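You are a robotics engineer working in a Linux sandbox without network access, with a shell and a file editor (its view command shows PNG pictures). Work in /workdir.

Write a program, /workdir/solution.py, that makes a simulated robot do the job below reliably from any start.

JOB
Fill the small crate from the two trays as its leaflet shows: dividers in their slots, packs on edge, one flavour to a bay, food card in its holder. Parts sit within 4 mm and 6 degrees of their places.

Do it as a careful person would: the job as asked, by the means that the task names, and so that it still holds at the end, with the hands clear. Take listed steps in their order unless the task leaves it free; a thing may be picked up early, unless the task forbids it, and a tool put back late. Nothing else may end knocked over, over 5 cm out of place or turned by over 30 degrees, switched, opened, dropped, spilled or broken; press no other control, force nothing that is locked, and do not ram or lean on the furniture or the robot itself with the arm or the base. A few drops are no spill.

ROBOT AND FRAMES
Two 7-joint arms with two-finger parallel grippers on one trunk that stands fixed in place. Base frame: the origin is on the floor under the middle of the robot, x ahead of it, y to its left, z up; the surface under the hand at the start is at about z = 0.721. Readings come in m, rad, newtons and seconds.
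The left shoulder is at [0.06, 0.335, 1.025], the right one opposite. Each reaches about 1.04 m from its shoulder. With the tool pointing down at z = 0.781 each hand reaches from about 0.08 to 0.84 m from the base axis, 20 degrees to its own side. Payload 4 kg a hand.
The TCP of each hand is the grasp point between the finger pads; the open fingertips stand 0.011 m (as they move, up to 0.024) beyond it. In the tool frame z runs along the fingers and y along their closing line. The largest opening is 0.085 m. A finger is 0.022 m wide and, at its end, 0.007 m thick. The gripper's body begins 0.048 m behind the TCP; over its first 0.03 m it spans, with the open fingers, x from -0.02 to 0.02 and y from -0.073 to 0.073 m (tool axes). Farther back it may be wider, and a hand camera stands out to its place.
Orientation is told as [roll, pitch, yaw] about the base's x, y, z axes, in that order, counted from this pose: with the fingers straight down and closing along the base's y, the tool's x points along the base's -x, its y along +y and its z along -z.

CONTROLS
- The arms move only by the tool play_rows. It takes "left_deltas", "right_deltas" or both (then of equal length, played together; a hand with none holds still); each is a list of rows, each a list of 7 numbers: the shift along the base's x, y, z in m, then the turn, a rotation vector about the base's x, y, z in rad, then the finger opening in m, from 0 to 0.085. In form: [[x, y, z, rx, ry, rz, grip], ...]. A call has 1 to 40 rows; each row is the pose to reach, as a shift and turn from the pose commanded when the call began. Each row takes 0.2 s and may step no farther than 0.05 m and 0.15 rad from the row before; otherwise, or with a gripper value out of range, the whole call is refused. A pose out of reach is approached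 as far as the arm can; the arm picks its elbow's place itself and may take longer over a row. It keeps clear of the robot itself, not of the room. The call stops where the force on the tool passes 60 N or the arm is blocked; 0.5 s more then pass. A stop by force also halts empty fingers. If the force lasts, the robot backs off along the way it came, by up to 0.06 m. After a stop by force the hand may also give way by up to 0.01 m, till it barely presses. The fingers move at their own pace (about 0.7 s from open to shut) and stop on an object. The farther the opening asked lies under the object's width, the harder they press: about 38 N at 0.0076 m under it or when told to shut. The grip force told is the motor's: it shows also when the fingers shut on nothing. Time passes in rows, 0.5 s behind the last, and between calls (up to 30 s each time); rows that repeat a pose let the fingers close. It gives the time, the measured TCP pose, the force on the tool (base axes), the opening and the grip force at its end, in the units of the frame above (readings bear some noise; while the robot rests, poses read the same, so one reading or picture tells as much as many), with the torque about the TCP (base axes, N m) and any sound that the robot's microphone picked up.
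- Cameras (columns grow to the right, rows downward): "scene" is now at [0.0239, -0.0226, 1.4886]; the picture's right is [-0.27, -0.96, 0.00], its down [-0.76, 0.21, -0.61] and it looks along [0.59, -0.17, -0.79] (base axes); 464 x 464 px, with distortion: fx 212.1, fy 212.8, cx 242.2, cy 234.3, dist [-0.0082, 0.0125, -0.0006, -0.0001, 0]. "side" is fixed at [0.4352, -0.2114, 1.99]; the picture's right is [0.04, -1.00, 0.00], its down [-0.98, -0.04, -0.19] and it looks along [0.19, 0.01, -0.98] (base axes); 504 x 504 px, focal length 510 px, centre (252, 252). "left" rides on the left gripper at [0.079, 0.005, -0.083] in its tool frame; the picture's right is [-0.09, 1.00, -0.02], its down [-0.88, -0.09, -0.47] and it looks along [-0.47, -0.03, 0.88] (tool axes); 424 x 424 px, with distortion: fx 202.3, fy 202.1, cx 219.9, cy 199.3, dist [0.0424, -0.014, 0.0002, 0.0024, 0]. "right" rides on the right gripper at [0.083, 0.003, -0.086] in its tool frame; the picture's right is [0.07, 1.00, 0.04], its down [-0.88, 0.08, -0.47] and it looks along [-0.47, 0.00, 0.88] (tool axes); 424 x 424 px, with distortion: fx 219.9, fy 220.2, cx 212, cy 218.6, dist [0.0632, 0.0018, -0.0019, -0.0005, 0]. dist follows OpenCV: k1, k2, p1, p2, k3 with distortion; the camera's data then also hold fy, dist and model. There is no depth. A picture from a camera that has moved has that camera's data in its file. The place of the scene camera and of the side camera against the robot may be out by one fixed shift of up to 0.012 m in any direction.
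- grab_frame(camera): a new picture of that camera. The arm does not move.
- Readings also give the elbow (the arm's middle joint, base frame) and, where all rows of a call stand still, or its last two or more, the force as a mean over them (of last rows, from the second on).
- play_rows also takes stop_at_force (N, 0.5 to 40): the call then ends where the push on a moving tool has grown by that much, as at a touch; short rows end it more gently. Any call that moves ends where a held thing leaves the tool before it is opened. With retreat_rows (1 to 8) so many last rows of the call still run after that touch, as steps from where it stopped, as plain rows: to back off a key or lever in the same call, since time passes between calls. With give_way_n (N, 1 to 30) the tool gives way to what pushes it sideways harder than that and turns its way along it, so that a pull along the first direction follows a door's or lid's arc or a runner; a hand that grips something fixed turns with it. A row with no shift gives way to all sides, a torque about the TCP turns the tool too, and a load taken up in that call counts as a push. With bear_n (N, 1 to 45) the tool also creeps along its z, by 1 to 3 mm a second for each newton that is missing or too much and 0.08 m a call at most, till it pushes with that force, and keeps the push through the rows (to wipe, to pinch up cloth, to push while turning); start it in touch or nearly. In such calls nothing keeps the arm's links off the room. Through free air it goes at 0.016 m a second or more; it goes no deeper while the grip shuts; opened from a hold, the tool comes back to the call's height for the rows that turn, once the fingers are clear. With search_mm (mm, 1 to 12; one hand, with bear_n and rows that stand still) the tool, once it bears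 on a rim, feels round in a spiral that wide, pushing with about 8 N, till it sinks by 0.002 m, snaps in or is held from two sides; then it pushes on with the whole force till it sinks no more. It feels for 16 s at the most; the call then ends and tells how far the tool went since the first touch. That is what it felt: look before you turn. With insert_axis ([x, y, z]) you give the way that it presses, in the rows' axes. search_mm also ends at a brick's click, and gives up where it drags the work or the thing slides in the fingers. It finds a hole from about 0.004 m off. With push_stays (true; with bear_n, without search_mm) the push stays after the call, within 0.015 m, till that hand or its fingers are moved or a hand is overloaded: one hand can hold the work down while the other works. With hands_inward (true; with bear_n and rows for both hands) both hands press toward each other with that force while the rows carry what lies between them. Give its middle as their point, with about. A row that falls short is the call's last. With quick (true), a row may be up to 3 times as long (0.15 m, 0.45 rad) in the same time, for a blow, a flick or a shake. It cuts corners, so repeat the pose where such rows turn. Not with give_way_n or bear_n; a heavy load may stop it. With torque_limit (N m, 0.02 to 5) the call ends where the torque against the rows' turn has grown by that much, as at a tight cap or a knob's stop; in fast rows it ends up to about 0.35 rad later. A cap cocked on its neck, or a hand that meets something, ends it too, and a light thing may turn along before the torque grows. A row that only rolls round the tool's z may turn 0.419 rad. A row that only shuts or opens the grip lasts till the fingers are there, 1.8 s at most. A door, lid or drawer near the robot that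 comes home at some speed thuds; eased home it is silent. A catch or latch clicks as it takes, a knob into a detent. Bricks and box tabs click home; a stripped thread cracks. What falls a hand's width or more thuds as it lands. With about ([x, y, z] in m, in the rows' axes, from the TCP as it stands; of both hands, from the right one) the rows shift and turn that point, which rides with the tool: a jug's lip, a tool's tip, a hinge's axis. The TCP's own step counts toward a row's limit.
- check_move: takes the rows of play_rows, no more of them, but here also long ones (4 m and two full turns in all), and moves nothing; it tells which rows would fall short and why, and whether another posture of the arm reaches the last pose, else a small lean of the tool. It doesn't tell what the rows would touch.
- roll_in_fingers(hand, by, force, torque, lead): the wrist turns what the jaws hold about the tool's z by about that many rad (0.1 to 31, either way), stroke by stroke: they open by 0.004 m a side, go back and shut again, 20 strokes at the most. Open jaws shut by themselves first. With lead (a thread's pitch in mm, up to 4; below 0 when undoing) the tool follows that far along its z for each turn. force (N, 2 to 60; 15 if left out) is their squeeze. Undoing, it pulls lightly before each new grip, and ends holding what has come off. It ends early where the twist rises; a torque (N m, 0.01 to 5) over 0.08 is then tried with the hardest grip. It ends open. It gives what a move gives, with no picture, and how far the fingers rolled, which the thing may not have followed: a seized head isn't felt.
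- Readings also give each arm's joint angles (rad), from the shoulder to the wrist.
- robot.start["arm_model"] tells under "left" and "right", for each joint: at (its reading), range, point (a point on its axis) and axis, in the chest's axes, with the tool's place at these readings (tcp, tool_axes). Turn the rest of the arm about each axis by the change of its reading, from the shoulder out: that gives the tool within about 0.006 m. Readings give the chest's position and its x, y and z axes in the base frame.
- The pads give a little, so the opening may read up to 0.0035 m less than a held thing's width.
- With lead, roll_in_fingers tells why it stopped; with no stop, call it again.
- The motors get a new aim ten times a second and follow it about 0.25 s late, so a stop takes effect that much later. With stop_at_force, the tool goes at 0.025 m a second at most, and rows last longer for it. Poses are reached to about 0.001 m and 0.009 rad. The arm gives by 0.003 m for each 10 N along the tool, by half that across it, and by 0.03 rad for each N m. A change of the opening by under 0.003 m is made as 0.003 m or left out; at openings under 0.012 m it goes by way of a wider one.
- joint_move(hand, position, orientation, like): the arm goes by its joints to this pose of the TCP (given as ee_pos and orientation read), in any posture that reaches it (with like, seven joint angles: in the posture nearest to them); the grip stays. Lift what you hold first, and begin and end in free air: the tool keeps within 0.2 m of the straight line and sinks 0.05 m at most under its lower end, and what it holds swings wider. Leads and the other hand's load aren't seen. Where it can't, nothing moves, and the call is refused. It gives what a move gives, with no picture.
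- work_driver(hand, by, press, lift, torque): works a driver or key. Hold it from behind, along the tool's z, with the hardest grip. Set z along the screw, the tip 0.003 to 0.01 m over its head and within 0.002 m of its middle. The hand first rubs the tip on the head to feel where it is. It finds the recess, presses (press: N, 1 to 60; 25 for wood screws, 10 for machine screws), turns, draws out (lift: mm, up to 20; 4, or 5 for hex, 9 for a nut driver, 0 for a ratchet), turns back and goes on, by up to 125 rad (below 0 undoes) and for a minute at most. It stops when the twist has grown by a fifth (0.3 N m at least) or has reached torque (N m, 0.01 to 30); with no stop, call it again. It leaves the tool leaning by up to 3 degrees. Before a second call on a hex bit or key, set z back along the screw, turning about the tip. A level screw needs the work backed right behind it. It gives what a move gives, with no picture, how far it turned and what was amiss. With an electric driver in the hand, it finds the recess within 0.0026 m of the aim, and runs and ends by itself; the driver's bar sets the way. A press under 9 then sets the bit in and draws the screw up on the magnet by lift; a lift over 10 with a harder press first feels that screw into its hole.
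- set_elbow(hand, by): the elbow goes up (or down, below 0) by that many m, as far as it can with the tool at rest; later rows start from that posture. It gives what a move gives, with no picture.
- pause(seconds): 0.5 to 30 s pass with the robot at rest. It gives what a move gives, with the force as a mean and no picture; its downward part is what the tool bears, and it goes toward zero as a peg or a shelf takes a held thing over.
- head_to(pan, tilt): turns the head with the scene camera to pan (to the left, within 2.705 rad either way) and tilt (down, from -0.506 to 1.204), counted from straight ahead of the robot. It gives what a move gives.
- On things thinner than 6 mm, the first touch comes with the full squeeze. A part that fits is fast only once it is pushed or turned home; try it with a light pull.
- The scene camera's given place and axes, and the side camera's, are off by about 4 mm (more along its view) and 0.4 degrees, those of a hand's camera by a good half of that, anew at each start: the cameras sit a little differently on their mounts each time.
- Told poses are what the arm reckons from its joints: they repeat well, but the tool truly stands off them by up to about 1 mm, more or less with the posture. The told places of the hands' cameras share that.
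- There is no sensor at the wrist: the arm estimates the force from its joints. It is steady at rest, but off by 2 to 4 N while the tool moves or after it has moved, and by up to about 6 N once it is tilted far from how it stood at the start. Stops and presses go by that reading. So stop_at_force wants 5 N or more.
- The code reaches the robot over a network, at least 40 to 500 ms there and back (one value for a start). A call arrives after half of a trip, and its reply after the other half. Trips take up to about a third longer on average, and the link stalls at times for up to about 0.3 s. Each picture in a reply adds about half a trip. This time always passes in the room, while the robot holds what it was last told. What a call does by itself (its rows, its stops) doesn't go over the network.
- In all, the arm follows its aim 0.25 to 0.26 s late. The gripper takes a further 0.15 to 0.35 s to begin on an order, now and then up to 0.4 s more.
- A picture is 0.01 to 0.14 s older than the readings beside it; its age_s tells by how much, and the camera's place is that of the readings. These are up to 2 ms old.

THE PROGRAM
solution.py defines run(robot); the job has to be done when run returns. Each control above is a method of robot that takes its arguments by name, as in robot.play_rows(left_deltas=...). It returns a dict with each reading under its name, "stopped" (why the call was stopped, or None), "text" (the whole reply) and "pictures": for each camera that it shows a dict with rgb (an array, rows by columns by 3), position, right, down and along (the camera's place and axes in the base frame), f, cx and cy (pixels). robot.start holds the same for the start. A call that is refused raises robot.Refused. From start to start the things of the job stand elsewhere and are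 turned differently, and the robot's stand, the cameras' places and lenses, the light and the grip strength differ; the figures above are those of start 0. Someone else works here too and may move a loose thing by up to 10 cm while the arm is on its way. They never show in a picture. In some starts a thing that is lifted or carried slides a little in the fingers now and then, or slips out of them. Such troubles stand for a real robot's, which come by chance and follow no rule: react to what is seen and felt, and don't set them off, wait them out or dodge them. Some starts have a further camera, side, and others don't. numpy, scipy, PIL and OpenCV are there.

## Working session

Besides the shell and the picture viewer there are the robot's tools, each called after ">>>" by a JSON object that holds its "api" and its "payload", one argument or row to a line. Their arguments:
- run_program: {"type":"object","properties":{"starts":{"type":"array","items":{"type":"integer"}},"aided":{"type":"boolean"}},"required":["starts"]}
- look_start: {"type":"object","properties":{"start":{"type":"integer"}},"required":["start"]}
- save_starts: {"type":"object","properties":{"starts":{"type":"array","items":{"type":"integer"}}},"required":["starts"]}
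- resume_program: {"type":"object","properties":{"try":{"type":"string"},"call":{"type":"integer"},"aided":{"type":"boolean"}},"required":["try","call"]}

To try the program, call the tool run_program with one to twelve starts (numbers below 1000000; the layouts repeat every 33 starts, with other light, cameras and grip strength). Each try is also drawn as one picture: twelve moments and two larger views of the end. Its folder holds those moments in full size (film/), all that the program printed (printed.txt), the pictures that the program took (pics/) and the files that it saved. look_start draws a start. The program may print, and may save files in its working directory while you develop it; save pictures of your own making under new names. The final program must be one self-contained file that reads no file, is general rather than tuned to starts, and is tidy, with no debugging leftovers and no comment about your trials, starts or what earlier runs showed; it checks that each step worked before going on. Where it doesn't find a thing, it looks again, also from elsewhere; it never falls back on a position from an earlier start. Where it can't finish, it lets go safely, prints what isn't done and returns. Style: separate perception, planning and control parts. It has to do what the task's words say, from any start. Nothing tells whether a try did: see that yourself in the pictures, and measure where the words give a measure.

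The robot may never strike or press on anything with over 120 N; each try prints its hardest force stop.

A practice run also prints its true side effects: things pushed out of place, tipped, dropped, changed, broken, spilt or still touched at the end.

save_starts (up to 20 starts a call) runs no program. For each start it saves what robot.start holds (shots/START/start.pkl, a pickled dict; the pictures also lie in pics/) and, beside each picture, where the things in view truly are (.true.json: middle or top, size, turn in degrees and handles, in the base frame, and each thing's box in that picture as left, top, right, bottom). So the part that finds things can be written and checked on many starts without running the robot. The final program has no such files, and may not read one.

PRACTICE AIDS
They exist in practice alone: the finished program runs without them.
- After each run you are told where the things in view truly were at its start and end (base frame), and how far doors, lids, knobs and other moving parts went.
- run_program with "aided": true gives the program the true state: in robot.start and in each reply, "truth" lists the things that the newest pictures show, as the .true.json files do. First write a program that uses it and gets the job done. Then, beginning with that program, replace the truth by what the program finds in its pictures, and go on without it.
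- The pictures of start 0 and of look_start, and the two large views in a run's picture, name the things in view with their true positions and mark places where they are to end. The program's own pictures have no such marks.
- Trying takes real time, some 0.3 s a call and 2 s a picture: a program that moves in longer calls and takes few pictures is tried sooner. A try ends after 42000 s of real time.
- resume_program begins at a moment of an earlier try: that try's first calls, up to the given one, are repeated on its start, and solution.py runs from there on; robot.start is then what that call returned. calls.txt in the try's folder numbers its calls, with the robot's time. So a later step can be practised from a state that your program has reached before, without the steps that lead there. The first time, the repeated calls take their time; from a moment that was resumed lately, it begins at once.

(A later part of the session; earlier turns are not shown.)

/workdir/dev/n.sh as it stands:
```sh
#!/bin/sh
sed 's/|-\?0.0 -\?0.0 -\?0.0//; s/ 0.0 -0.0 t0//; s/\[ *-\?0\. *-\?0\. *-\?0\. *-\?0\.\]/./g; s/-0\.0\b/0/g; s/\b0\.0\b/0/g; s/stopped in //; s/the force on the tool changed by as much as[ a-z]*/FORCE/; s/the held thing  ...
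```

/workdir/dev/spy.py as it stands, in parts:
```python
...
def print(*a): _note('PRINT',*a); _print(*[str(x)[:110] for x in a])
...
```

>>> {"api": "run_program", "payload": {
  "starts": [858,877,879,881,872,849],
  "aided": true
}}

```text
start 858: the program ran to its end; ended at 1060 s after 412 calls; force stops 0; side effects: none; picture: runs/070_start858/film.png
truly, at the start (base frame, m): small blue crate middle [0.759, -0.24, 0.771], turned -101.0 degrees; card divider middle [0.626, -0.105, 0.758], turned -101.0 degrees; card divider middle [0.585, -0.317, 0.758], turned 79.0 degrees; card divider middle [0.597, -0.099, 0.758], turned -101.0 degrees; card divider middle [0.556, -0.311, 0.758], turned 79.0 degrees; food card middle [0.545, -0.179, 0.762], turned 78.0 degrees; vanilla tray pack middle [0.638, 0.179, 0.769], turned -107.0 degrees; strawberry tray pack middle [0.676, 0.168, 0.769], turned -107.0 degrees; pandan tray pack middle [0.715, 0.156, 0.769], turned -107.0 degrees; chocolate tray pack middle [0.753, 0.144, 0.769], turned -107.0 degrees; strawberry tray pack middle [0.791, 0.132, 0.769], turned -107.0 degrees; orange tray pack middle [0.829, 0.121, 0.769], turned -107.0 degrees; vanilla tray pack middle [0.726, -0.583, 0.769], turned -102.0 degrees; pandan tray pack middle [0.686, -0.575, 0.769], turned -102.0 degrees; chocolate tray pack middle [0.868, 0.11, 0.769], turned 73.0 degrees; pandan tray pack middle [0.53, -0.542, 0.769], turned 79.0 degrees
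truly, at the end (base frame, m): small blue crate middle [0.76, -0.24, 0.771], turned -101.0 degrees; card divider middle [0.742, -0.355, 0.756], turned 169.0 degrees; card divider middle [0.771, -0.202, 0.756], turned -11.0 degrees; card divider middle [0.757, -0.278, 0.756], turned 169.0 degrees; card divider middle [0.786, -0.125, 0.756], turned -11.0 degrees; food card middle [0.65, -0.218, 0.808], turned 79.0 degrees; vanilla tray pack middle [0.759, -0.263, 0.769], turned 169.0 degrees; strawberry tray pack middle [0.793, -0.087, 0.769], turned 169.0 degrees; pandan tray pack middle [0.774, -0.187, 0.769], turned 169.0 degrees; chocolate tray pack middle [0.754, -0.293, 0.769], turned 169.0 degrees; strawberry tray pack middle [0.788, -0.111, 0.769], turned 169.0 degrees; orange tray pack middle [0.734, -0.393, 0.769], turned -11.0 degrees; vanilla tray pack middle [0.764, -0.239, 0.769], turned -11.0 degrees; pandan tray pack middle [0.779, -0.164, 0.769], turned 169.0 degrees; chocolate tray pack middle [0.749, -0.316, 0.769], turned 169.0 degrees; pandan tray pack middle [0.782, -0.14, 0.769], turned -11.0 degrees
The crate is filled.

start 877: the program ran to its end; ended at 2028 s after 640 calls; force stops 0; side effects: none; picture: runs/070_start877/film.png
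truly, at the start (base frame, m): small blue crate middle [0.766, -0.211, 0.762], turned -99.0 degrees; card divider middle [0.628, -0.08, 0.749], turned -99.0 degrees; card divider middle [0.594, -0.293, 0.749], turned 81.0 degrees; card divider middle [0.6, -0.075, 0.749], turned -99.0 degrees; card divider middle [0.566, -0.288, 0.749], turned 81.0 degrees; food card middle [0.564, -0.169, 0.753], turned 83.0 degrees; vanilla tray pack middle [0.624, 0.171, 0.76], turned -99.0 degrees; strawberry tray pack middle [0.664, 0.164, 0.76], turned -99.0 degrees; pandan tray pack middle [0.703, 0.158, 0.76], turned -99.0 degrees; chocolate tray pack middle [0.743, 0.151, 0.76], turned -99.0 degrees; strawberry tray pack middle [0.782, 0.145, 0.76], turned -99.0 degrees; orange tray pack middle [0.822, 0.138, 0.76], turned -99.0 degrees; vanilla tray pack middle [0.861, 0.131, 0.76], turned 81.0 degrees; pandan tray pack middle [0.9, 0.125, 0.76], turned 81.0 degrees; chocolate tray pack middle [0.543, -0.529, 0.76], turned 83.0 degrees; pandan tray pack middle [0.742, -0.552, 0.76], turned 83.0 degrees
truly, at the end (base frame, m): small blue crate middle [0.766, -0.211, 0.762], turned -99.0 degrees; card divider middle [0.764, -0.25, 0.751], turned 171.0 degrees; card divider middle [0.777, -0.173, 0.747], turned -9.0 degrees; card divider middle [0.758, -0.278, 0.718], turned -151.0 degrees; card divider middle [0.788, -0.095, 0.747], turned -9.0 degrees; food card middle [0.562, -0.169, 0.753], turned 83.0 degrees; vanilla tray pack middle [0.624, 0.171, 0.76], turned -99.0 degrees; strawberry tray pack middle [0.664, 0.164, 0.76], turned -99.0 degrees; pandan tray pack middle [0.703, 0.158, 0.76], turned -99.0 degrees; chocolate tray pack middle [0.743, 0.151, 0.76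], turned -99.0 degrees; strawberry tray pack middle [0.782, 0.145, 0.76], turned -99.0 degrees; orange tray pack middle [0.822, 0.138, 0.76], turned -99.0 degrees; vanilla tray pack middle [0.861, 0.131, 0.76], turned 81.0 degrees; pandan tray pack middle [0.901, 0.125, 0.76], turned 81.0 degrees; chocolate tray pack middle [0.543, -0.529, 0.76], turned 83.0 degrees; pandan tray pack middle [0.742, -0.552, 0.76], turned 83.0 degrees
divider 3: the divider slipped out while carrying
divider 4: no such part is seen within reach
divider 4: no such part is seen within reach
divider 4: the divider is not to be seen where it stood
divider 4: reaching down: stopped in row 7 (right hand): the force on the tool changed by as much as was asked
divider 4: reaching down: stopped in row 9 (right hand): the force on the tool changed by as much as was asked
divider 4: reaching down: stopped in row 9 (right hand): the force on the tool changed by as much as was asked
Stopped: divider 4 could not be placed
Not in place: divider 4, strawberry pack 1, strawberry pack 2, strawberry pack 3, pandan pack 1, pandan pack 2

start 879: the program ran to its end; ended at 2121 s after 808 calls; force stops 0; side effects: order card on the floor; picture: runs/070_start879/film.png
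truly, at the start (base frame, m): small blue crate middle [0.756, -0.209, 0.76], turned -100.0 degrees; card divider middle [0.62, -0.075, 0.747], turned -100.0 degrees; card divider middle [0.583, -0.288, 0.747], turned 80.0 degrees; card divider middle [0.592, -0.07, 0.747], turned -100.0 degrees; card divider middle [0.554, -0.283, 0.747], turned 80.0 degrees; food card middle [0.537, -0.164, 0.751], turned 80.0 degrees; vanilla tray pack middle [0.635, 0.249, 0.758], turned -108.0 degrees; strawberry tray pack middle [0.673, 0.237, 0.758], turned -108.0 degrees; pandan tray pack middle [0.711, 0.224, 0.758], turned -108.0 degrees; chocolate tray pack middle [0.75, 0.212, 0.758], turned -108.0 degrees; strawberry tray pack middle [0.788, 0.2, 0.758], turned -108.0 degrees; orange tray pack middle [0.826, 0.188, 0.758], turned -108.0 degrees; vanilla tray pack middle [0.512, -0.502, 0.758], turned -101.0 degrees; pandan tray pack middle [0.902, 0.162, 0.758], turned 72.0 degrees; chocolate tray pack middle [0.629, -0.529, 0.758], turned -103.0 degrees; pandan tray pack middle [0.59, -0.52, 0.758], turned -103.0 degrees
truly, at the end (base frame, m): small blue crate middle [0.758, -0.209, 0.76], turned -100.0 degrees; card divider middle [0.741, -0.324, 0.745], turned 170.0 degrees; card divider middle [0.77, -0.172, 0.745], turned -10.0 degrees; card divider middle [0.756, -0.248, 0.745], turned 170.0 degrees; card divider middle [0.784, -0.095, 0.745], turned -10.0 degrees; food card middle [0.375, -0.068, -0.008], turned 34.0 degrees; vanilla tray pack middle [0.758, -0.233, 0.758], turned 169.0 degrees; strawberry tray pack middle [0.79, -0.056, 0.758], turned 169.0 degrees; pandan tray pack middle [0.776, -0.133, 0.758], turned 170.0 degrees; chocolate tray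 pack middle [0.744, -0.309, 0.758], turned 170.0 degrees; strawberry tray pack middle [0.785, -0.079, 0.758], turned 169.0 degrees; orange tray pack middle [0.734, -0.363, 0.758], turned -10.0 degrees; vanilla tray pack middle [0.766, -0.186, 0.758], turned 169.0 degrees; pandan tray pack middle [0.772, -0.158, 0.758], turned -11.0 degrees; chocolate tray pack middle [0.752, -0.262, 0.758], turned 169.0 degrees; pandan tray pack middle [0.78, -0.109, 0.758], turned 170.0 degrees
food card: the food card slipped out while lifting
food card: the fingers did not close on the food card
food card: no such part is seen within reach
food card: no such part is seen within reach
food card: the food card is not to be seen where it stood
food card: no such part is seen within reach
Stopped: food card could not be placed
Not in place: food card.

start 881: the program ran to its end; ended at 948 s after 400 calls; force stops 0; side effects: none; picture: runs/070_start881/film.png
truly, at the start (base frame, m): small blue crate middle [0.741, -0.221, 0.778], turned -97.0 degrees; card divider middle [0.587, -0.065, 0.765], turned -99.0 degrees; card divider middle [0.552, -0.278, 0.765], turned 81.0 degrees; card divider middle [0.558, -0.061, 0.765], turned -99.0 degrees; card divider middle [0.523, -0.274, 0.765], turned 81.0 degrees; food card middle [0.512, -0.163, 0.769], turned 81.0 degrees; vanilla tray pack middle [0.587, 0.191, 0.776], turned -104.0 degrees; strawberry tray pack middle [0.626, 0.181, 0.776], turned -104.0 degrees; pandan tray pack middle [0.665, 0.172, 0.776], turned -104.0 degrees; chocolate tray pack middle [0.704, 0.163, 0.776], turned -104.0 degrees; strawberry tray pack middle [0.742, 0.153, 0.776], turned -104.0 degrees; orange tray pack middle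 [0.781, 0.144, 0.776], turned -104.0 degrees; vanilla tray pack middle [0.859, 0.125, 0.776], turned 76.0 degrees; pandan tray pack middle [0.82, 0.134, 0.776], turned 76.0 degrees; chocolate tray pack middle [0.588, -0.531, 0.776], turned -106.0 degrees; pandan tray pack middle [0.473, -0.498, 0.776], turned 74.0 degrees
truly, at the end (base frame, m): small blue crate middle [0.742, -0.221, 0.778], turned -97.0 degrees; card divider middle [0.733, -0.337, 0.763], turned 173.0 degrees; card divider middle [0.751, -0.184, 0.763], turned -7.0 degrees; card divider middle [0.742, -0.261, 0.763], turned 173.0 degrees; card divider middle [0.761, -0.106, 0.763], turned -7.0 degrees; food card middle [0.63, -0.208, 0.815], turned 83.0 degrees; vanilla tray pack middle [0.747, -0.222, 0.776], turned 173.0 degrees; strawberry tray pack middle [0.765, -0.067, 0.776], turned 173.0 degrees; pandan tray pack middle [0.756, -0.144, 0.776], turned 173.0 degrees; chocolate tray pack middle [0.734, -0.323, 0.776], turned 172.0 degrees; strawberry tray pack middle [0.762, -0.091, 0.776], turned -7.0 degrees; orange tray pack middle [0.724, -0.4, 0.776], turned 173.0 degrees; vanilla tray pack middle [0.743, -0.246, 0.776], turned 172.0 degrees; pandan tray pack middle [0.753, -0.168, 0.776], turned -8.0 degrees; chocolate tray pack middle [0.737, -0.299, 0.776], turned 172.0 degrees; pandan tray pack middle [0.758, -0.12, 0.776], turned -7.0 degrees
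pandan pack 1: the pack slipped out while lifting
The crate is filled.

start 872: the program ran to its end; ended at 1012 s after 390 calls; force stops 0; side effects: none; picture: runs/070_start872/film.png
truly, at the start (base frame, m): small blue crate middle [0.736, 0.001, 0.771], turned -80.0 degrees; card divider middle [0.554, 0.09, 0.758], turned -84.0 degrees; card divider middle [0.577, -0.124, 0.758], turned 96.0 degrees; card divider middle [0.525, 0.087, 0.758], turned -84.0 degrees; card divider middle [0.549, -0.127, 0.758], turned 96.0 degrees; food card middle [0.508, -0.023, 0.762], turned 96.0 degrees; vanilla tray pack middle [0.467, 0.402, 0.769], turned -86.0 degrees; strawberry tray pack middle [0.506, 0.405, 0.769], turned -86.0 degrees; pandan tray pack middle [0.546, 0.408, 0.769], turned -86.0 degrees; chocolate tray pack middle [0.586, 0.411, 0.769], turned -86.0 degrees; strawberry tray pack middle [0.626, 0.414, 0.769], turned -86.0 degrees; orange tray pack middle [0.666, 0.417, 0.769], turned -86.0 degrees; vanilla tray pack middle [0.615, -0.354, 0.769], turned -81.0 degrees; pandan tray pack middle [0.694, -0.342, 0.769], turned -81.0 degrees; chocolate tray pack middle [0.773, -0.33, 0.769], turned 99.0 degrees; pandan tray pack middle [0.654, -0.348, 0.769], turned 99.0 degrees
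truly, at the end (base frame, m): small blue crate middle [0.736, 0.001, 0.771], turned -80.0 degrees; card divider middle [0.734, 0.04, 0.756], turned -170.0 degrees; card divider middle [0.76, -0.114, 0.756], turned 10.0 degrees; card divider middle [0.721, 0.117, 0.756], turned -170.0 degrees; card divider middle [0.747, -0.036, 0.756], turned 10.0 degrees; food card middle [0.625, -0.018, 0.808], turned 100.0 degrees; vanilla tray pack middle [0.737, 0.025, 0.769], turned -170.0 degrees; strawberry tray pack middle [0.71, 0.179, 0.769], turned -170.0 degrees; pandan tray pack middle [0.725, 0.102, 0.769], turned -170.0 degrees; chocolate tray pack middle [0.754, -0.075, 0.769], turned -170.0 degrees; strawberry tray pack middle [0.714, 0.156, 0.769], turned -170.0 degrees; orange tray pack middle [0.762, -0.128, 0.769], turned -170.0 degrees; vanilla tray pack middle [0.745, -0.022, 0.769], turned -170.0 degrees; pandan tray pack middle [0.731, 0.054, 0.769], turned -170.0 degrees; chocolate tray pack middle [0.749, -0.05, 0.769], turned -170.0 degrees; pandan tray pack middle [0.728, 0.079, 0.769], turned 9.0 degrees
The crate is filled.

start 849: the program ran to its end; ended at 2208 s after 699 calls; force stops 0; side effects: none; picture: runs/070_start849/film.png
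truly, at the start (base frame, m): small blue crate middle [0.699, -0.074, 0.779], turned -93.0 degrees; card divider middle [0.548, 0.043, 0.766], turned -93.0 degrees; card divider middle [0.536, -0.173, 0.766], turned 87.0 degrees; card divider middle [0.519, 0.045, 0.766], turned -93.0 degrees; card divider middle [0.507, -0.171, 0.766], turned 87.0 degrees; food card middle [0.484, -0.062, 0.77], turned 87.0 degrees; vanilla tray pack middle [0.523, 0.299, 0.777], turned -86.0 degrees; strawberry tray pack middle [0.563, 0.302, 0.777], turned -86.0 degrees; pandan tray pack middle [0.602, 0.305, 0.777], turned -86.0 degrees; chocolate tray pack middle [0.642, 0.307, 0.777], turned -86.0 degrees; strawberry tray pack middle [0.682, 0.31, 0.777], turned -86.0 degrees; orange tray pack middle [0.722, 0.313, 0.777], turned -86.0 degrees; vanilla tray pack middle [0.802, 0.319, 0.777], turned -86.0 degrees; pandan tray pack middle [0.762, 0.314, 0.777], turned -86.0 degrees; chocolate tray pack middle [0.605, -0.416, 0.777], turned 82.0 degrees; pandan tray pack middle [0.526, -0.404, 0.777], turned 82.0 degrees
truly, at the end (base frame, m): small blue crate middle [0.7, -0.074, 0.779], turned -93.0 degrees; card divider middle [0.703, -0.113, 0.768], turned 177.0 degrees; card divider middle [0.702, -0.117, 0.735], turned 30.0 degrees; card divider middle [0.711, 0.042, 0.764], turned 177.0 degrees; card divider middle [0.708, -0.035, 0.764], turned -3.0 degrees; food card middle [0.484, -0.062, 0.77], turned 87.0 degrees; vanilla tray pack middle [0.523, 0.299, 0.777], turned -86.0 degrees; strawberry tray pack middle [0.563, 0.302, 0.777], turned -86.0 degrees; pandan tray pack middle [0.602, 0.305, 0.777], turned -86.0 degrees; chocolate tray pack middle [0.642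, 0.307, 0.777], turned -86.0 degrees; strawberry tray pack middle [0.682, 0.31, 0.777], turned -86.0 degrees; orange tray pack middle [0.722, 0.313, 0.777], turned -86.0 degrees; vanilla tray pack middle [0.802, 0.319, 0.777], turned -86.0 degrees; pandan tray pack middle [0.762, 0.314, 0.777], turned -86.0 degrees; chocolate tray pack middle [0.605, -0.416, 0.777], turned 82.0 degrees; pandan tray pack middle [0.526, -0.404, 0.777], turned 82.0 degrees
divider 3: the divider slipped out while carrying
divider 4: no such part is seen within reach
divider 4: no such part is seen within reach
divider 4: no such part is seen within reach
divider 4: no such part is seen within reach
divider 4: no such part is seen within reach
divider 4: no such part is seen within reach
Stopped: divider 4 could not be placed
Not in place: divider 4, strawberry pack 1, strawberry pack 2, strawberry pack 3, pandan pack 1, pandan pack 2
```

```bash
cd /workdir && for s in 877 849 879; do echo == $s; grep -m1 -B6 -A5 "PRINT.*slipped" runs/070_start$s/notes.txt | grep -v "^    " | dev/n.sh; done; python - <<'E'
import glob,re,collections
D=collections.defaultdict(list); N=collections.Counter()
for f in sorted(glob.glob('/workdir/runs/0[3-7]*_start*/notes.txt')):
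    k=None
    for l in open(f):
        if l.startswith('T call'): k=l.split()[5]; k=k if k in('divider','food') else 'pack'; i=0
        m=re.search(r'held #.*TRUE \w+ (\S+) (\S+) (\S+)\|.* t(\d+)',l)
        if m:
            i+=1; N[k,i]+=1; x,z,t=float(m[1]),float(m[3]),int(m[4])
            if z<-2.9 or abs(x)>6 or t>2: D[k,i].append('%.0f/%.0f/%d'%(x,z,t))
for k in N: print(k,N[k],len(D[k]),*D[k])
E
```

```text
== 877
 held #26 -0.8 0 0 w 4.0 f 35 TRUE card 0.3 -0.8 1.4|0 0.1 0.1 t0
 crate #27 False 0 0 0 91 2
 locate #27 divider 2 0 0.5 0 TRUE card 1.5 -0.9 0.1|0.2
T call 80 t 236.9 divider right lean 10 . . [-189. 107.] > [ 0. -39.]
 locate #28 0 1.5 0 TRUE card 0.4 -1.2 0.1|0.1
 ! 88 right t 262.4 row 17 (right hand): the held thing left the tool; the commanded [] [0.2, 0.7, 0.1] tip [ -6. -37. 185.]
PRINT divider 3: the divider slipped out while carrying
calib share 0.85
 crate #40 True -0.7 0.2 0|0.1 0 0 103 78
 locate #40 divider 3 NONE
 crate #41 True 0.1 0.7 0 95 70
 locate #41 divider 3 NONE
== 849
 locate #27 divider 2 0 -1.0 0 TRUE card 1.1 0 0.3|0.3
T call 82 t 232.0 divider right lean 10 . . [-161. -110.] > [ -0. -39.]
 locate #28 0 0 0 TRUE card 0.3 0.4 0.3|0.2
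 crate #29 True 0.7 -1.6 0|-0.1 0 0 117 62
 held #29 1.0 0 0 w 4.0 f 25 TRUE card 0.4 0 0.3|0.2 0.1 -0.1 t0
 ! 92 right t 258.1 row 6 (right hand): the held thing left the tool; the commanded [] [1.9, -0.3, -0.4] tip [ -5. -41. 185.]
PRINT divider 3: the divider slipped out while carrying
calib share 0.88
 crate #41 True 0.4 -0.4 0 130 70
 locate #41 divider 3 NONE
 crate #42 True 0 0.2 0|0.2 0 0 99 69
 locate #42 divider 3 NONE
== 879
 crate #109 True 0.5 -0.2 0 64 35
 locate #109 orange pack 3 0.2 1.4 0|0.2 0 0 s0.69
T call 409 t 996.0 food card right lean 20 . . [-229. 5.] > [-116. 0.]
 locate #110 0 1.5 0|1.2 0 0 TRUE food -0.4 -0.5 0.2|-1.2
 ! 416 right t 1013.9 row 11 (right hand): the held thing left the tool; the commanded [] [1.3, -1.8, -0.5] tip [-231. -4. 192.]
 ! 417 right t 1016.1 ['heard: thud'] [1.3, -1.8, -0.5] tip [-231. -4. 192.]
PRINT food card: the food card slipped out while lifting
T call 418 t 1017.1 food card right lean 20 . . [-229. 5.] > [-116. 0.]
 locate #111 0 -4.0 0|0.6 0 0
PRINT food card: the fingers did not close on the food card
calib share 0.88
 crate #123 True 0.2 -0.5 0 110 78
('divider', 1) 248 19 0/-4/0 0/-3/0 1/-4/0 2/-4/0 -0/-4/0 0/-4/0 0/-7/0 -1/-5/0 1/-6/1 -1/-3/0 -1/-4/1 -0/-4/0 1/-4/1 -1/-10/1 0/-11/0 1/-4/0 1/-5/0 2/-4/0 0/-6/0
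('pack', 1) 595 41 1/-5/0 1/-12/1 -0/-4/0 1/-4/1 -0/-7/1 -1/-4/0 -1/-4/0 -1/-4/1 -1/-7/0 0/-5/0 0/-5/0 0/-5/0 0/-5/1 -0/-3/1 -1/-4/0 -1/-3/1 -1/-4/0 -1/-4/0 -2/-8/0 -0/-6/1 -0/-3/0 0/-4/0 -0/-4/0 0/-7/0 -0/-6/0 -1/-6/0 0/-7/0 -0/-6/1 0/-7/0 0/-7/0 0/-5/0 -1/-5/1 -0/-5/0 -2/-13/3 -0/-4/1 0/-4/3 -0/-3/0 1/-3/1 -2/-5/0 1/0/4 -1/-7/1
('pack', 2) 595 45 0/-4/0 0/-11/0 -1/-3/0 1/-3/1 -0/-6/0 -1/-4/0 -2/-4/0 -0/-4/1 -0/-7/1 -0/-6/0 -1/-5/1 0/-5/0 0/-5/1 -1/-7/0 -0/-4/0 -0/-6/0 -0/-4/0 -0/-5/1 -2/-7/0 -1/-7/0 -1/-5/0 0/-4/0 -1/-3/0 0/-5/0 -1/-3/0 -0/-6/0 0/-6/0 -1/-5/0 -0/-7/0 -0/-6/1 0/-6/0 -0/-6/0 -1/-4/0 0/-4/0 -0/-5/1 -0/-5/0 -2/-13/3 -1/-4/0 -2/-11/0 -0/-9/0 -1/-3/0 0/-4/0 -2/-5/1 -0/-3/0 -2/-6/1
('food', 1) 57 2 0/-6/0 -0/-4/0
```

```bash
cd /workdir && ls && ls src dev && wc -l src/* && cat mk.sh && cat src/0_head.py
```

```text
dev
lm.py
mk.sh
mont.py
pics
runs
shots
solution.py
src
start0
tr.py
up.py
v
dev:
b.py
d.py
e5.py
e6.py
e7.py
ed.py
fit0.py
fov.py
g.py
geo.py
h_shallow.py
h_slots.py
job_survey.py
kin.py
lint.py
m1.py
m2.py
m3.py
m4.py
m5.py
m6.py
meas.py
mkt.sh
n.sh
p1.py
p2.py
solution_v50.py
solution_v53.py
solution_v60.py
spy.py
src_v12
src_v19
src_v32
src_v43
src_v48
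src_v50
src_v53
src_v60
src_v70
t1.py
t10.py
t11.py
t12.py
t13.py
t14.py
t15.py
t16.py
t17.py
t18.py
t19.py
t2.py
t20.py
t21.py
t22.py
t23.py
t24.py
t25.py
t26.py
t27.py
t28.py
t29.py
t3.py
t30.py
t31.py
t32.py
t33.py
t34.py
t35.py
t36.py
t4.py
t5.py
t6.py
t7.py
t8.py
t9.py
t_drop.py
t_gap.py
t_slip.py
upset.py
v.py
vv.py
x1.py
x10.py
x11.py
x12.py
x13.py
x14.py
x15.py
x16.py
x17.py
x18.py
x2.py
x3.py
x4.py
x5.py
x6.py
x7.py
x8.py
x9.py
xlib.py
xs.sh

src:
0_head.py
1_picture.py
2_parts.py
4_reach.py
5_plan.py
6_control.py
7_survey.py
8_job.py
  138 src/0_head.py
  237 src/1_picture.py
  282 src/2_parts.py
   64 src/4_reach.py
  191 src/5_plan.py
  184 src/6_control.py
  291 src/7_survey.py
  268 src/8_job.py
 1655 total
#!/bin/sh
cd /workdir; cat src/*.py > solution.py
[ "$1" = final ] || { cat dev/spy.py; echo "_DONE=${1:-0}"; } >> solution.py
python -c "import solution" && wc -l solution.py
"""Fill the small crate as its leaflet shows: dividers, packs by flavour, food card.

Lengths are in metres and angles in radians. A pose is a 4 x 4 matrix in the base frame.
The crate's frame lies on the table under the middle of its rim, y along its length.
A part's frame lies in the middle of its top edge, x along that edge and z up.
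A hand's frame lies between the shut fingertips, x toward its camera and z toward its wrist.
"""
from collections import namedtuple
from contextlib import suppress
from copy import copy
from dataclasses import dataclass, field
from functools import cache, cached_property
from heapq import heappop, heappush
from itertools import product

import cv2
import numpy as np
from scipy.ndimage import uniform_filter1d
from scipy.optimize import least_squares, minimize
from scipy.spatial.transform import Rotation

DEG = np.pi / 180

# ======================================================================================
# The things of the job and the robot's build
# ======================================================================================

# least_lean: how far the hand has to lean for its camera to see the far end of the held part.
Shape = namedtuple("Shape", "name length thickness height rest_top grip_depth least_lean")
DIVIDER = Shape("divider", 0.197, 0.004, 0.062, 0.068, 0.015, 10 * DEG)
PACK = Shape("pack", 0.186, 0.021, 0.088, 0.092, 0.013, 0.0)
CARD = Shape("food card", 0.110, 0.002, 0.070, 0.076, 0.015, 20 * DEG)

# The bays from left to right, as the leaflet shows them with the card holder in front.
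FLAVOURS = ("strawberry", "pandan", "vanilla", "chocolate", "orange")
ALLOWED_SHIFT, ALLOWED_TURN = 0.004, 6 * DEG

RIM_HEIGHT = 0.099
RIM_OUTER = (0.1125, 0.2055)
RIM_INNER = (0.1004, 0.1934)
CRATE_FLOOR = 0.004
SLOTS_Y = (0.117, 0.039, -0.039, -0.117)
BAYS_Y = (0.156, 0.078, 0.0, -0.078, -0.156)
BAY_PITCH = 0.0243
HOLDER_X, HOLDER_TOP = -0.1165, 0.122
TRAY_RIB = 0.016

TABLE_GUESS, WORK_AHEAD = 0.72, 0.68
SHOULDERS = {"left": np.array([0.06, 0.335, 1.025]), "right": np.array([0.06, -0.335, 1.025])}
UPPER_ARM, FOREARM, HAND_LENGTH = 0.421, 0.314, 0.333
TIP_BEYOND_TCP = 0.024
FINGER_WIDTH = 0.022
FINGER_BODY = 0.013  # A finger's thickness behind its thin end.
WIDE_OPEN = 0.085


# ======================================================================================
# Geometry
# ======================================================================================

def pose(position=(0, 0, 0), heading=0.0, side=0.0, lean=0.0):
    """Turn by heading about z, tip by side about x, then lean the z axis back toward -x."""
    matrix = np.eye(4)
    matrix[:3, :3] = Rotation.from_euler("ZXY", [heading, side, -lean]).as_matrix()
    matrix[:3, 3] = position
    return matrix


def angles_of(matrix):
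    """Heading, side and lean of a pose."""
    return Rotation.from_matrix(matrix[:3, :3]).as_euler("ZXY") * (1, 1, -1)


def heading_of(matrix):
    return np.arctan2(-matrix[0, 1], matrix[1, 1])


def shifted(matrix, shift):
    """The pose moved along the base's axes."""
    return pose(shift) @ matrix


def raised(matrix, height):
    return shifted(matrix, (0, 0, height))


def at_height(matrix, height):
    return raised(matrix, height - matrix[2, 3])


def apply(matrix, points):
    return np.asarray(points, float) @ matrix[:3, :3].T + matrix[:3, 3]


def relative(frame, matrix):
    """The pose as seen in the given frame."""
    return np.linalg.solve(frame, matrix)


def facing(top, like):
    """The part's pose, end for end if that brings it nearer to the other."""
    return top if top[:3, 0] @ like[:3, 0] >= 0 else top @ pose(heading=np.pi)


def turn_between(first, second):
    return Rotation.from_matrix(second[:3, :3] @ first[:3, :3].T).as_rotvec()


def between(first, second, share):
    matrix = first + (second - first) * share
    turn = Rotation.from_rotvec(turn_between(first, second) * share)
    matrix[:3, :3] = turn.as_matrix() @ first[:3, :3]
    return matrix


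def distance(first, second):
    return np.linalg.norm(first[:3, 3] - second[:3, 3])


def apart(first, second, gaps):
    """Whether the first pose lies off the second by more than the gaps along its x or y."""
    return (abs(relative(second, first)[:2, 3]) > gaps).any()


def wrap(angle, period=2 * np.pi):
    return (angle + period / 2) % period - period / 2


def grid(xs, ys, z=0.0):
    """Points of a level plane as an array of len(xs) x len(ys) x 3."""
    return np.stack(np.broadcast_arrays(np.asarray(xs)[:, None], np.asarray(ys)[None], z), -1)


def span(half, step):
    count = int(round(half / step))
    return np.arange(-count, count + 1) * step
```

```bash
cd /workdir && cat src/8_job.py
```

```text
# ======================================================================================
# Control: taking and setting down
# ======================================================================================

Openings = namedtuple("Openings", "astride gripping releasing")
OPENINGS = {DIVIDER: Openings(0.016, [0.0], 0.014), CARD: Openings(0.016, [0.0], 0.014),
            PACK: Openings(0.030, [0.01915, 0.01815, 0.01715], 0.026)}
NARROWEST_ASTRIDE = 0.007
TOUCH, FIRM_TOUCH, SAFE_SQUEEZE = 8, 10, 4
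LEFT_THE_TOOL = "left the tool"
NUDGES = (0.0, 0.0013, -0.0013, 0.0026, -0.0026)


class Handler:
    """Carries out one transfer, checking each step by camera, force and finger opening."""

    def __init__(self, bench, transfer):
        self.bench, self.transfer = bench, transfer
        self.arm = bench.arms.use(transfer.hold.arm)
        self.shape, self.kind = transfer.source.shape, transfer.source.holds
        self.openings = OPENINGS[self.shape]
        self.grasp = in_hand(self.shape, transfer.hold.lean, transfer.hold.ahead)
        self.held = self.origin = None

    def carry_out(self):
        try:
            self.put(self.take())
        except Trouble:
            self.let_go()
            raise

    def stations(self, top, way):
        return stations(top, self.shape, self.transfer.hold, way, self.bench.crate.frame)

    def over_target(self):
        """The stations at the target, given how the part sits in the fingers."""
        correction = self.grasp @ np.linalg.inv(self.held)
        return Stations(*(hand @ correction for hand in
                          self.stations(self.transfer.target.top, self.transfer.place)))

    def grips_part(self):
        least, most = 0.7 * self.shape.thickness - 0.0004, self.shape.thickness + 0.003
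        return self.arm.squeeze > 1.5 and least < self.arm.width < most

    def need(self, worked, doing):
        """Raise Slip if the held part has gone, else Trouble if the move did not work."""
        if self.held is not None and (LEFT_THE_TOOL in self.arm.stopped or not self.grips_part()):
            self.held = None
            raise Slip(f"the {self.shape.name} slipped out while {doing}")
        if not worked:
            raise Trouble(f"{doing}: {self.arm.stopped}")

    def reach_down(self, at):
        """Bring the fingers astride the part; less wide at a thin one with another close by."""
        others = [spot for spot in self.bench.stock if spot is not self.transfer.source]
        room = max(room_to_open(at.astride, others), NARROWEST_ASTRIDE)
        if self.shape is not PACK and room < self.openings.astride:
            self.openings = self.openings._replace(astride=room)
            self.need(self.arm.open_afresh(room), "narrowing the fingers")
        self.need(self.arm.move(at.above, at.astride, step=0.005, stop_at_force=FIRM_TOUCH),
                  "reaching down")

    def tip(self, hand):
        """Tip a pack with the open fingers; that it swings free between them is no harm."""
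        for _ in range(3):
            if self.arm.move(hand, step=0.003, stop_at_force=FIRM_TOUCH):
                return
            self.need(LEFT_THE_TOOL in self.arm.stopped, "tipping a pack")

    def grip(self):
        """Close the fingers, and afresh a little farther where the squeeze is too weak.

        A pack is soft, and fingers that stop short of the opening asked drive on with full force.
        So its openings lie just over whole millimetres, which the fingers do reach.
        """
        arm, astride = self.arm, self.arm.opening
        for opening in self.openings.gripping:
            if arm.opening != astride:
                arm.set_opening(astride)
            if arm.set_opening(opening) and arm.squeeze > SAFE_SQUEEZE:
                break
        if not self.grips_part():
            raise Trouble(f"the fingers did not close on the {self.shape.name}")

    def take(self):
        """Look at the part, grip it and lift it clear; gives the picture."""
        arm, source, way = self.arm, self.transfer.source, self.transfer.pick
        self.need(arm.travel(self.stations(source.top, way).above, self.bench.arms.height)
                  and arm.open_afresh(self.openings.astride + 0.013 * abs(way.side)),
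                  "going to a part")
        picture = arm.look()
        top = self.bench.locate(picture, source)
        if top is None or self.bench.seems_shifted(picture, top, self.shape):
            raise Trouble(f"the {self.shape.name} is not to be seen where it stood")
        self.origin = at = self.stations(top, way)
        self.reach_down(at)
        if way.tilt or way.side != way.twist:
            self.tip(at.gripping)
        self.grip()
        self.held = self.grasp
        self.need(arm.move(at.drawn, at.lifted, step=0.012), "lifting")
        source.holds = None
        return picture

    def sight_target(self, outlook):
        """Carry the part near its target and refit the target's carrier; gives the picture."""
        arm, bench, carrier = self.arm, self.bench, self.transfer.target.carrier
        tried = []
        for _ in range(4):
            hand = self.over_target().lifted
            if not carrier.is_tray:
                hands = sighting_poses(arm.name, hand, outlook, carrier.frame)
                hand = next((hand for hand in hands
                             if all(distance(hand, other) > 0.035 for other in tried)), hand)
            self.need(arm.move(hand), "carrying")
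            picture = arm.look()
            beyond = picture.past(self.held, self.shape)
            if carrier.is_tray:
                bench.follow_tray(beyond, carrier)
            if carrier.is_tray or bench.follow_crate(beyond):
                return picture
            tried = [] if bench.regain_crate(beyond) else tried + [hand]
        raise Trouble("the crate's rim is not to be seen")

    def measure_held(self, picture):
        """See how the part sits in the fingers. A pack keeps its pose unless it has slid."""
        top = picture.hand @ self.held
        if self.shape is PACK:
            score, seen, _ = fit_pack([picture], top, self.kind, IN_THE_FINGERS)
            if score < 0.8 * PLAINLY_SEEN:
                raise Trouble("the pack sits askew in the fingers")
            if distance(seen, top) > 0.003 or np.linalg.norm(turn_between(top, seen)) > 2 * DEG:
                self.held = relative(picture.hand, seen)
        else:
            shifts = span(0.022, 0.00025)
            shift = shifts[strip_end_costs(picture, top, self.shape, shifts).argmin()]
            past_end = apply(top, [(self.shape.length / 2 + shift + 0.002, 0, 0)])
            if abs(shift) > 0.016 or not picture.sample(past_end)[1].all():
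                raise Trouble(f"the {self.shape.name} is gripped far off its middle")
            self.held = self.held @ pose((shift, 0, 0))

    def thread_divider(self):
        """Bring the divider's foot under the rim askew, where its ends have room, and square it."""
        arm, target = self.arm, self.transfer.target

        def hand(foot_height, skew):
            top = raised(target.top, foot_height - CRATE_FLOOR)
            return top @ pose(heading=self.transfer.place.flip + skew) @ np.linalg.inv(self.held)

        over, under = RIM_HEIGHT + CLEARANCE, RIM_HEIGHT - 0.009
        skew = min((18 * DEG, -18 * DEG), key=lambda skew: np.linalg.norm(
            wrist_of(hand(over, skew)) - SHOULDERS[arm.name]))
        self.need(arm.move(hand(over, skew)), "carrying")
        self.need(arm.move(hand(under, skew), hand(under, 0), step=0.01, stop_at_force=TOUCH),
                  "bringing a divider in")

    def release_height(self):
        """How far over its rest a pack is let go, so that the fingers clear what stands by."""
        target = self.transfer.target
        if target.wants not in FLAVOURS:
            return 0.002 if self.shape is PACK else 0.0
        by_wall = abs(target.local[1, 3]) > RIM_INNER[1] - BAY_PITCH
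        lean = self.transfer.hold.lean
        corner = FINGER_WIDTH / 2 * np.sin(lean) - np.linalg.inv(self.held)[2, 3]
        return corner + 0.002 + by_wall * (RIM_HEIGHT - target.local[2, 3])

    def lower(self, down):
        """Lower the part to its seat; where it lands on an edge, try a little to either side."""
        arm, seat = self.arm, down @ self.held
        slack = 0.007 if self.shape is PACK else self.shape.grip_depth
        for nudge in NUDGES:
            down = seat @ pose((0, nudge, 0)) @ np.linalg.inv(self.held)
            if nudge:
                clear = raised(arm.hand, 0.007)
                self.need(arm.move(clear, at_height(down, clear[2, 3]), step=0.005), "lowering")
            arm.move(down, step=0.005, stop_at_force=TOUCH)
            self.need(arm.stopped != arm.SHORT, "lowering")
            if self.shape is PACK:
                self.measure_held(arm.look())
            if (arm.hand @ self.held - seat)[2, 3] < slack:
                return
        raise Trouble(f"the {self.shape.name} does not go down into its seat")

    def put(self, outlook):
        """Set the held part into the target and see that it stands there."""
        arm, bench, target = self.arm, self.bench, self.transfer.target
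        self.measure_held(self.sight_target(outlook.past(self.held, self.shape)))
        if self.shape is DIVIDER:
            self.thread_divider()
        else:
            self.need(arm.move(self.over_target().lifted), "carrying")
        self.lower(raised(self.over_target().gripping, self.release_height()))
        arm.set_opening(self.openings.releasing if target.wants else self.openings.astride)
        target.holds, self.held = self.kind, None
        self.need(arm.withdraw(target.top[2, 3] + HOVER + 0.02), "drawing the hand back")
        picture = arm.look()
        if not (bench.inspect(target, [picture]) if target.wants
                else bench.locate(picture, target) is not None):
            target.holds = None
            raise Trouble(f"the {self.shape.name} is not to be seen where it was set down")

    def let_go(self):
        """Set a held part back where it came from, then open the fingers and draw them clear."""
        arm, at = self.arm, self.origin
        if self.held is not None:
            high = raised(at.lifted, 0.03)
            arm.withdraw(high[2, 3])
            arm.move(high if reachable(arm.name, high) else at.lifted)
            arm.move(at.lifted, at.drawn, at.gripping, step=0.005, stop_at_force=FIRM_TOUCH)
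        arm.set_opening(max(arm.opening, self.openings.astride))
        arm.withdraw(self.bench.arms.height)


# ======================================================================================
# The job
# ======================================================================================

ATTEMPTS = 6


def fill(bench, place):
    """Plan and carry out the transfers that fill a place, with a stray part if there is one."""
    stands = bench.stands[FLAVOURS.index(place.wants) + 1:] if place.shape is PACK else []
    stock = bench.stock
    if any(stray.holds == place.wants for stray in bench.strays):
        stock = [spot for spot in stock if spot.holds != place.wants or spot in bench.strays]
    route = Planner(bench.crate.frame, bench.divider_offsets).route(place, stock, stands)
    if route is None:
        raise Trouble("no such part is seen within reach")
    for transfer in route:
        Handler(bench, transfer).carry_out()


def fill_crate(bench):
    """Fill the places in the leaflet's order, looking everything over anew after trouble."""
    bench.survey()
    for place in bench.places:
        for _ in range(ATTEMPTS):
            try:
                if not place.holds:
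                    fill(bench, place)
            except Trouble as trouble:
                print(f"{place.name}: {trouble}")
                if not (isinstance(trouble, Slip) and bench.knows_every_part()):
                    bench.survey(doubtful=place)
        if not place.holds:
            raise Trouble(f"{place.name} could not be placed")


def look_over(bench):
    """See that the card and the packs still sit right; the packs now hide the dividers."""
    pictures = []
    for place in reversed(bench.places):
        if place.holds and place.shape is not DIVIDER and not bench.inspect(place, pictures):
            place.holds = None


def run(robot):
    arms = Arms(robot)
    bench = Bench(robot, arms)
    try:
        fill_crate(bench)
        look_over(bench)
    except (Trouble, robot.Refused) as trouble:
        print(f"Stopped: {trouble}")
    arms.park()
    undone = [place.name for place in bench.places if not place.holds]
    print(f"Not in place: {', '.join(undone)}." if undone else "The crate is filled.")
```

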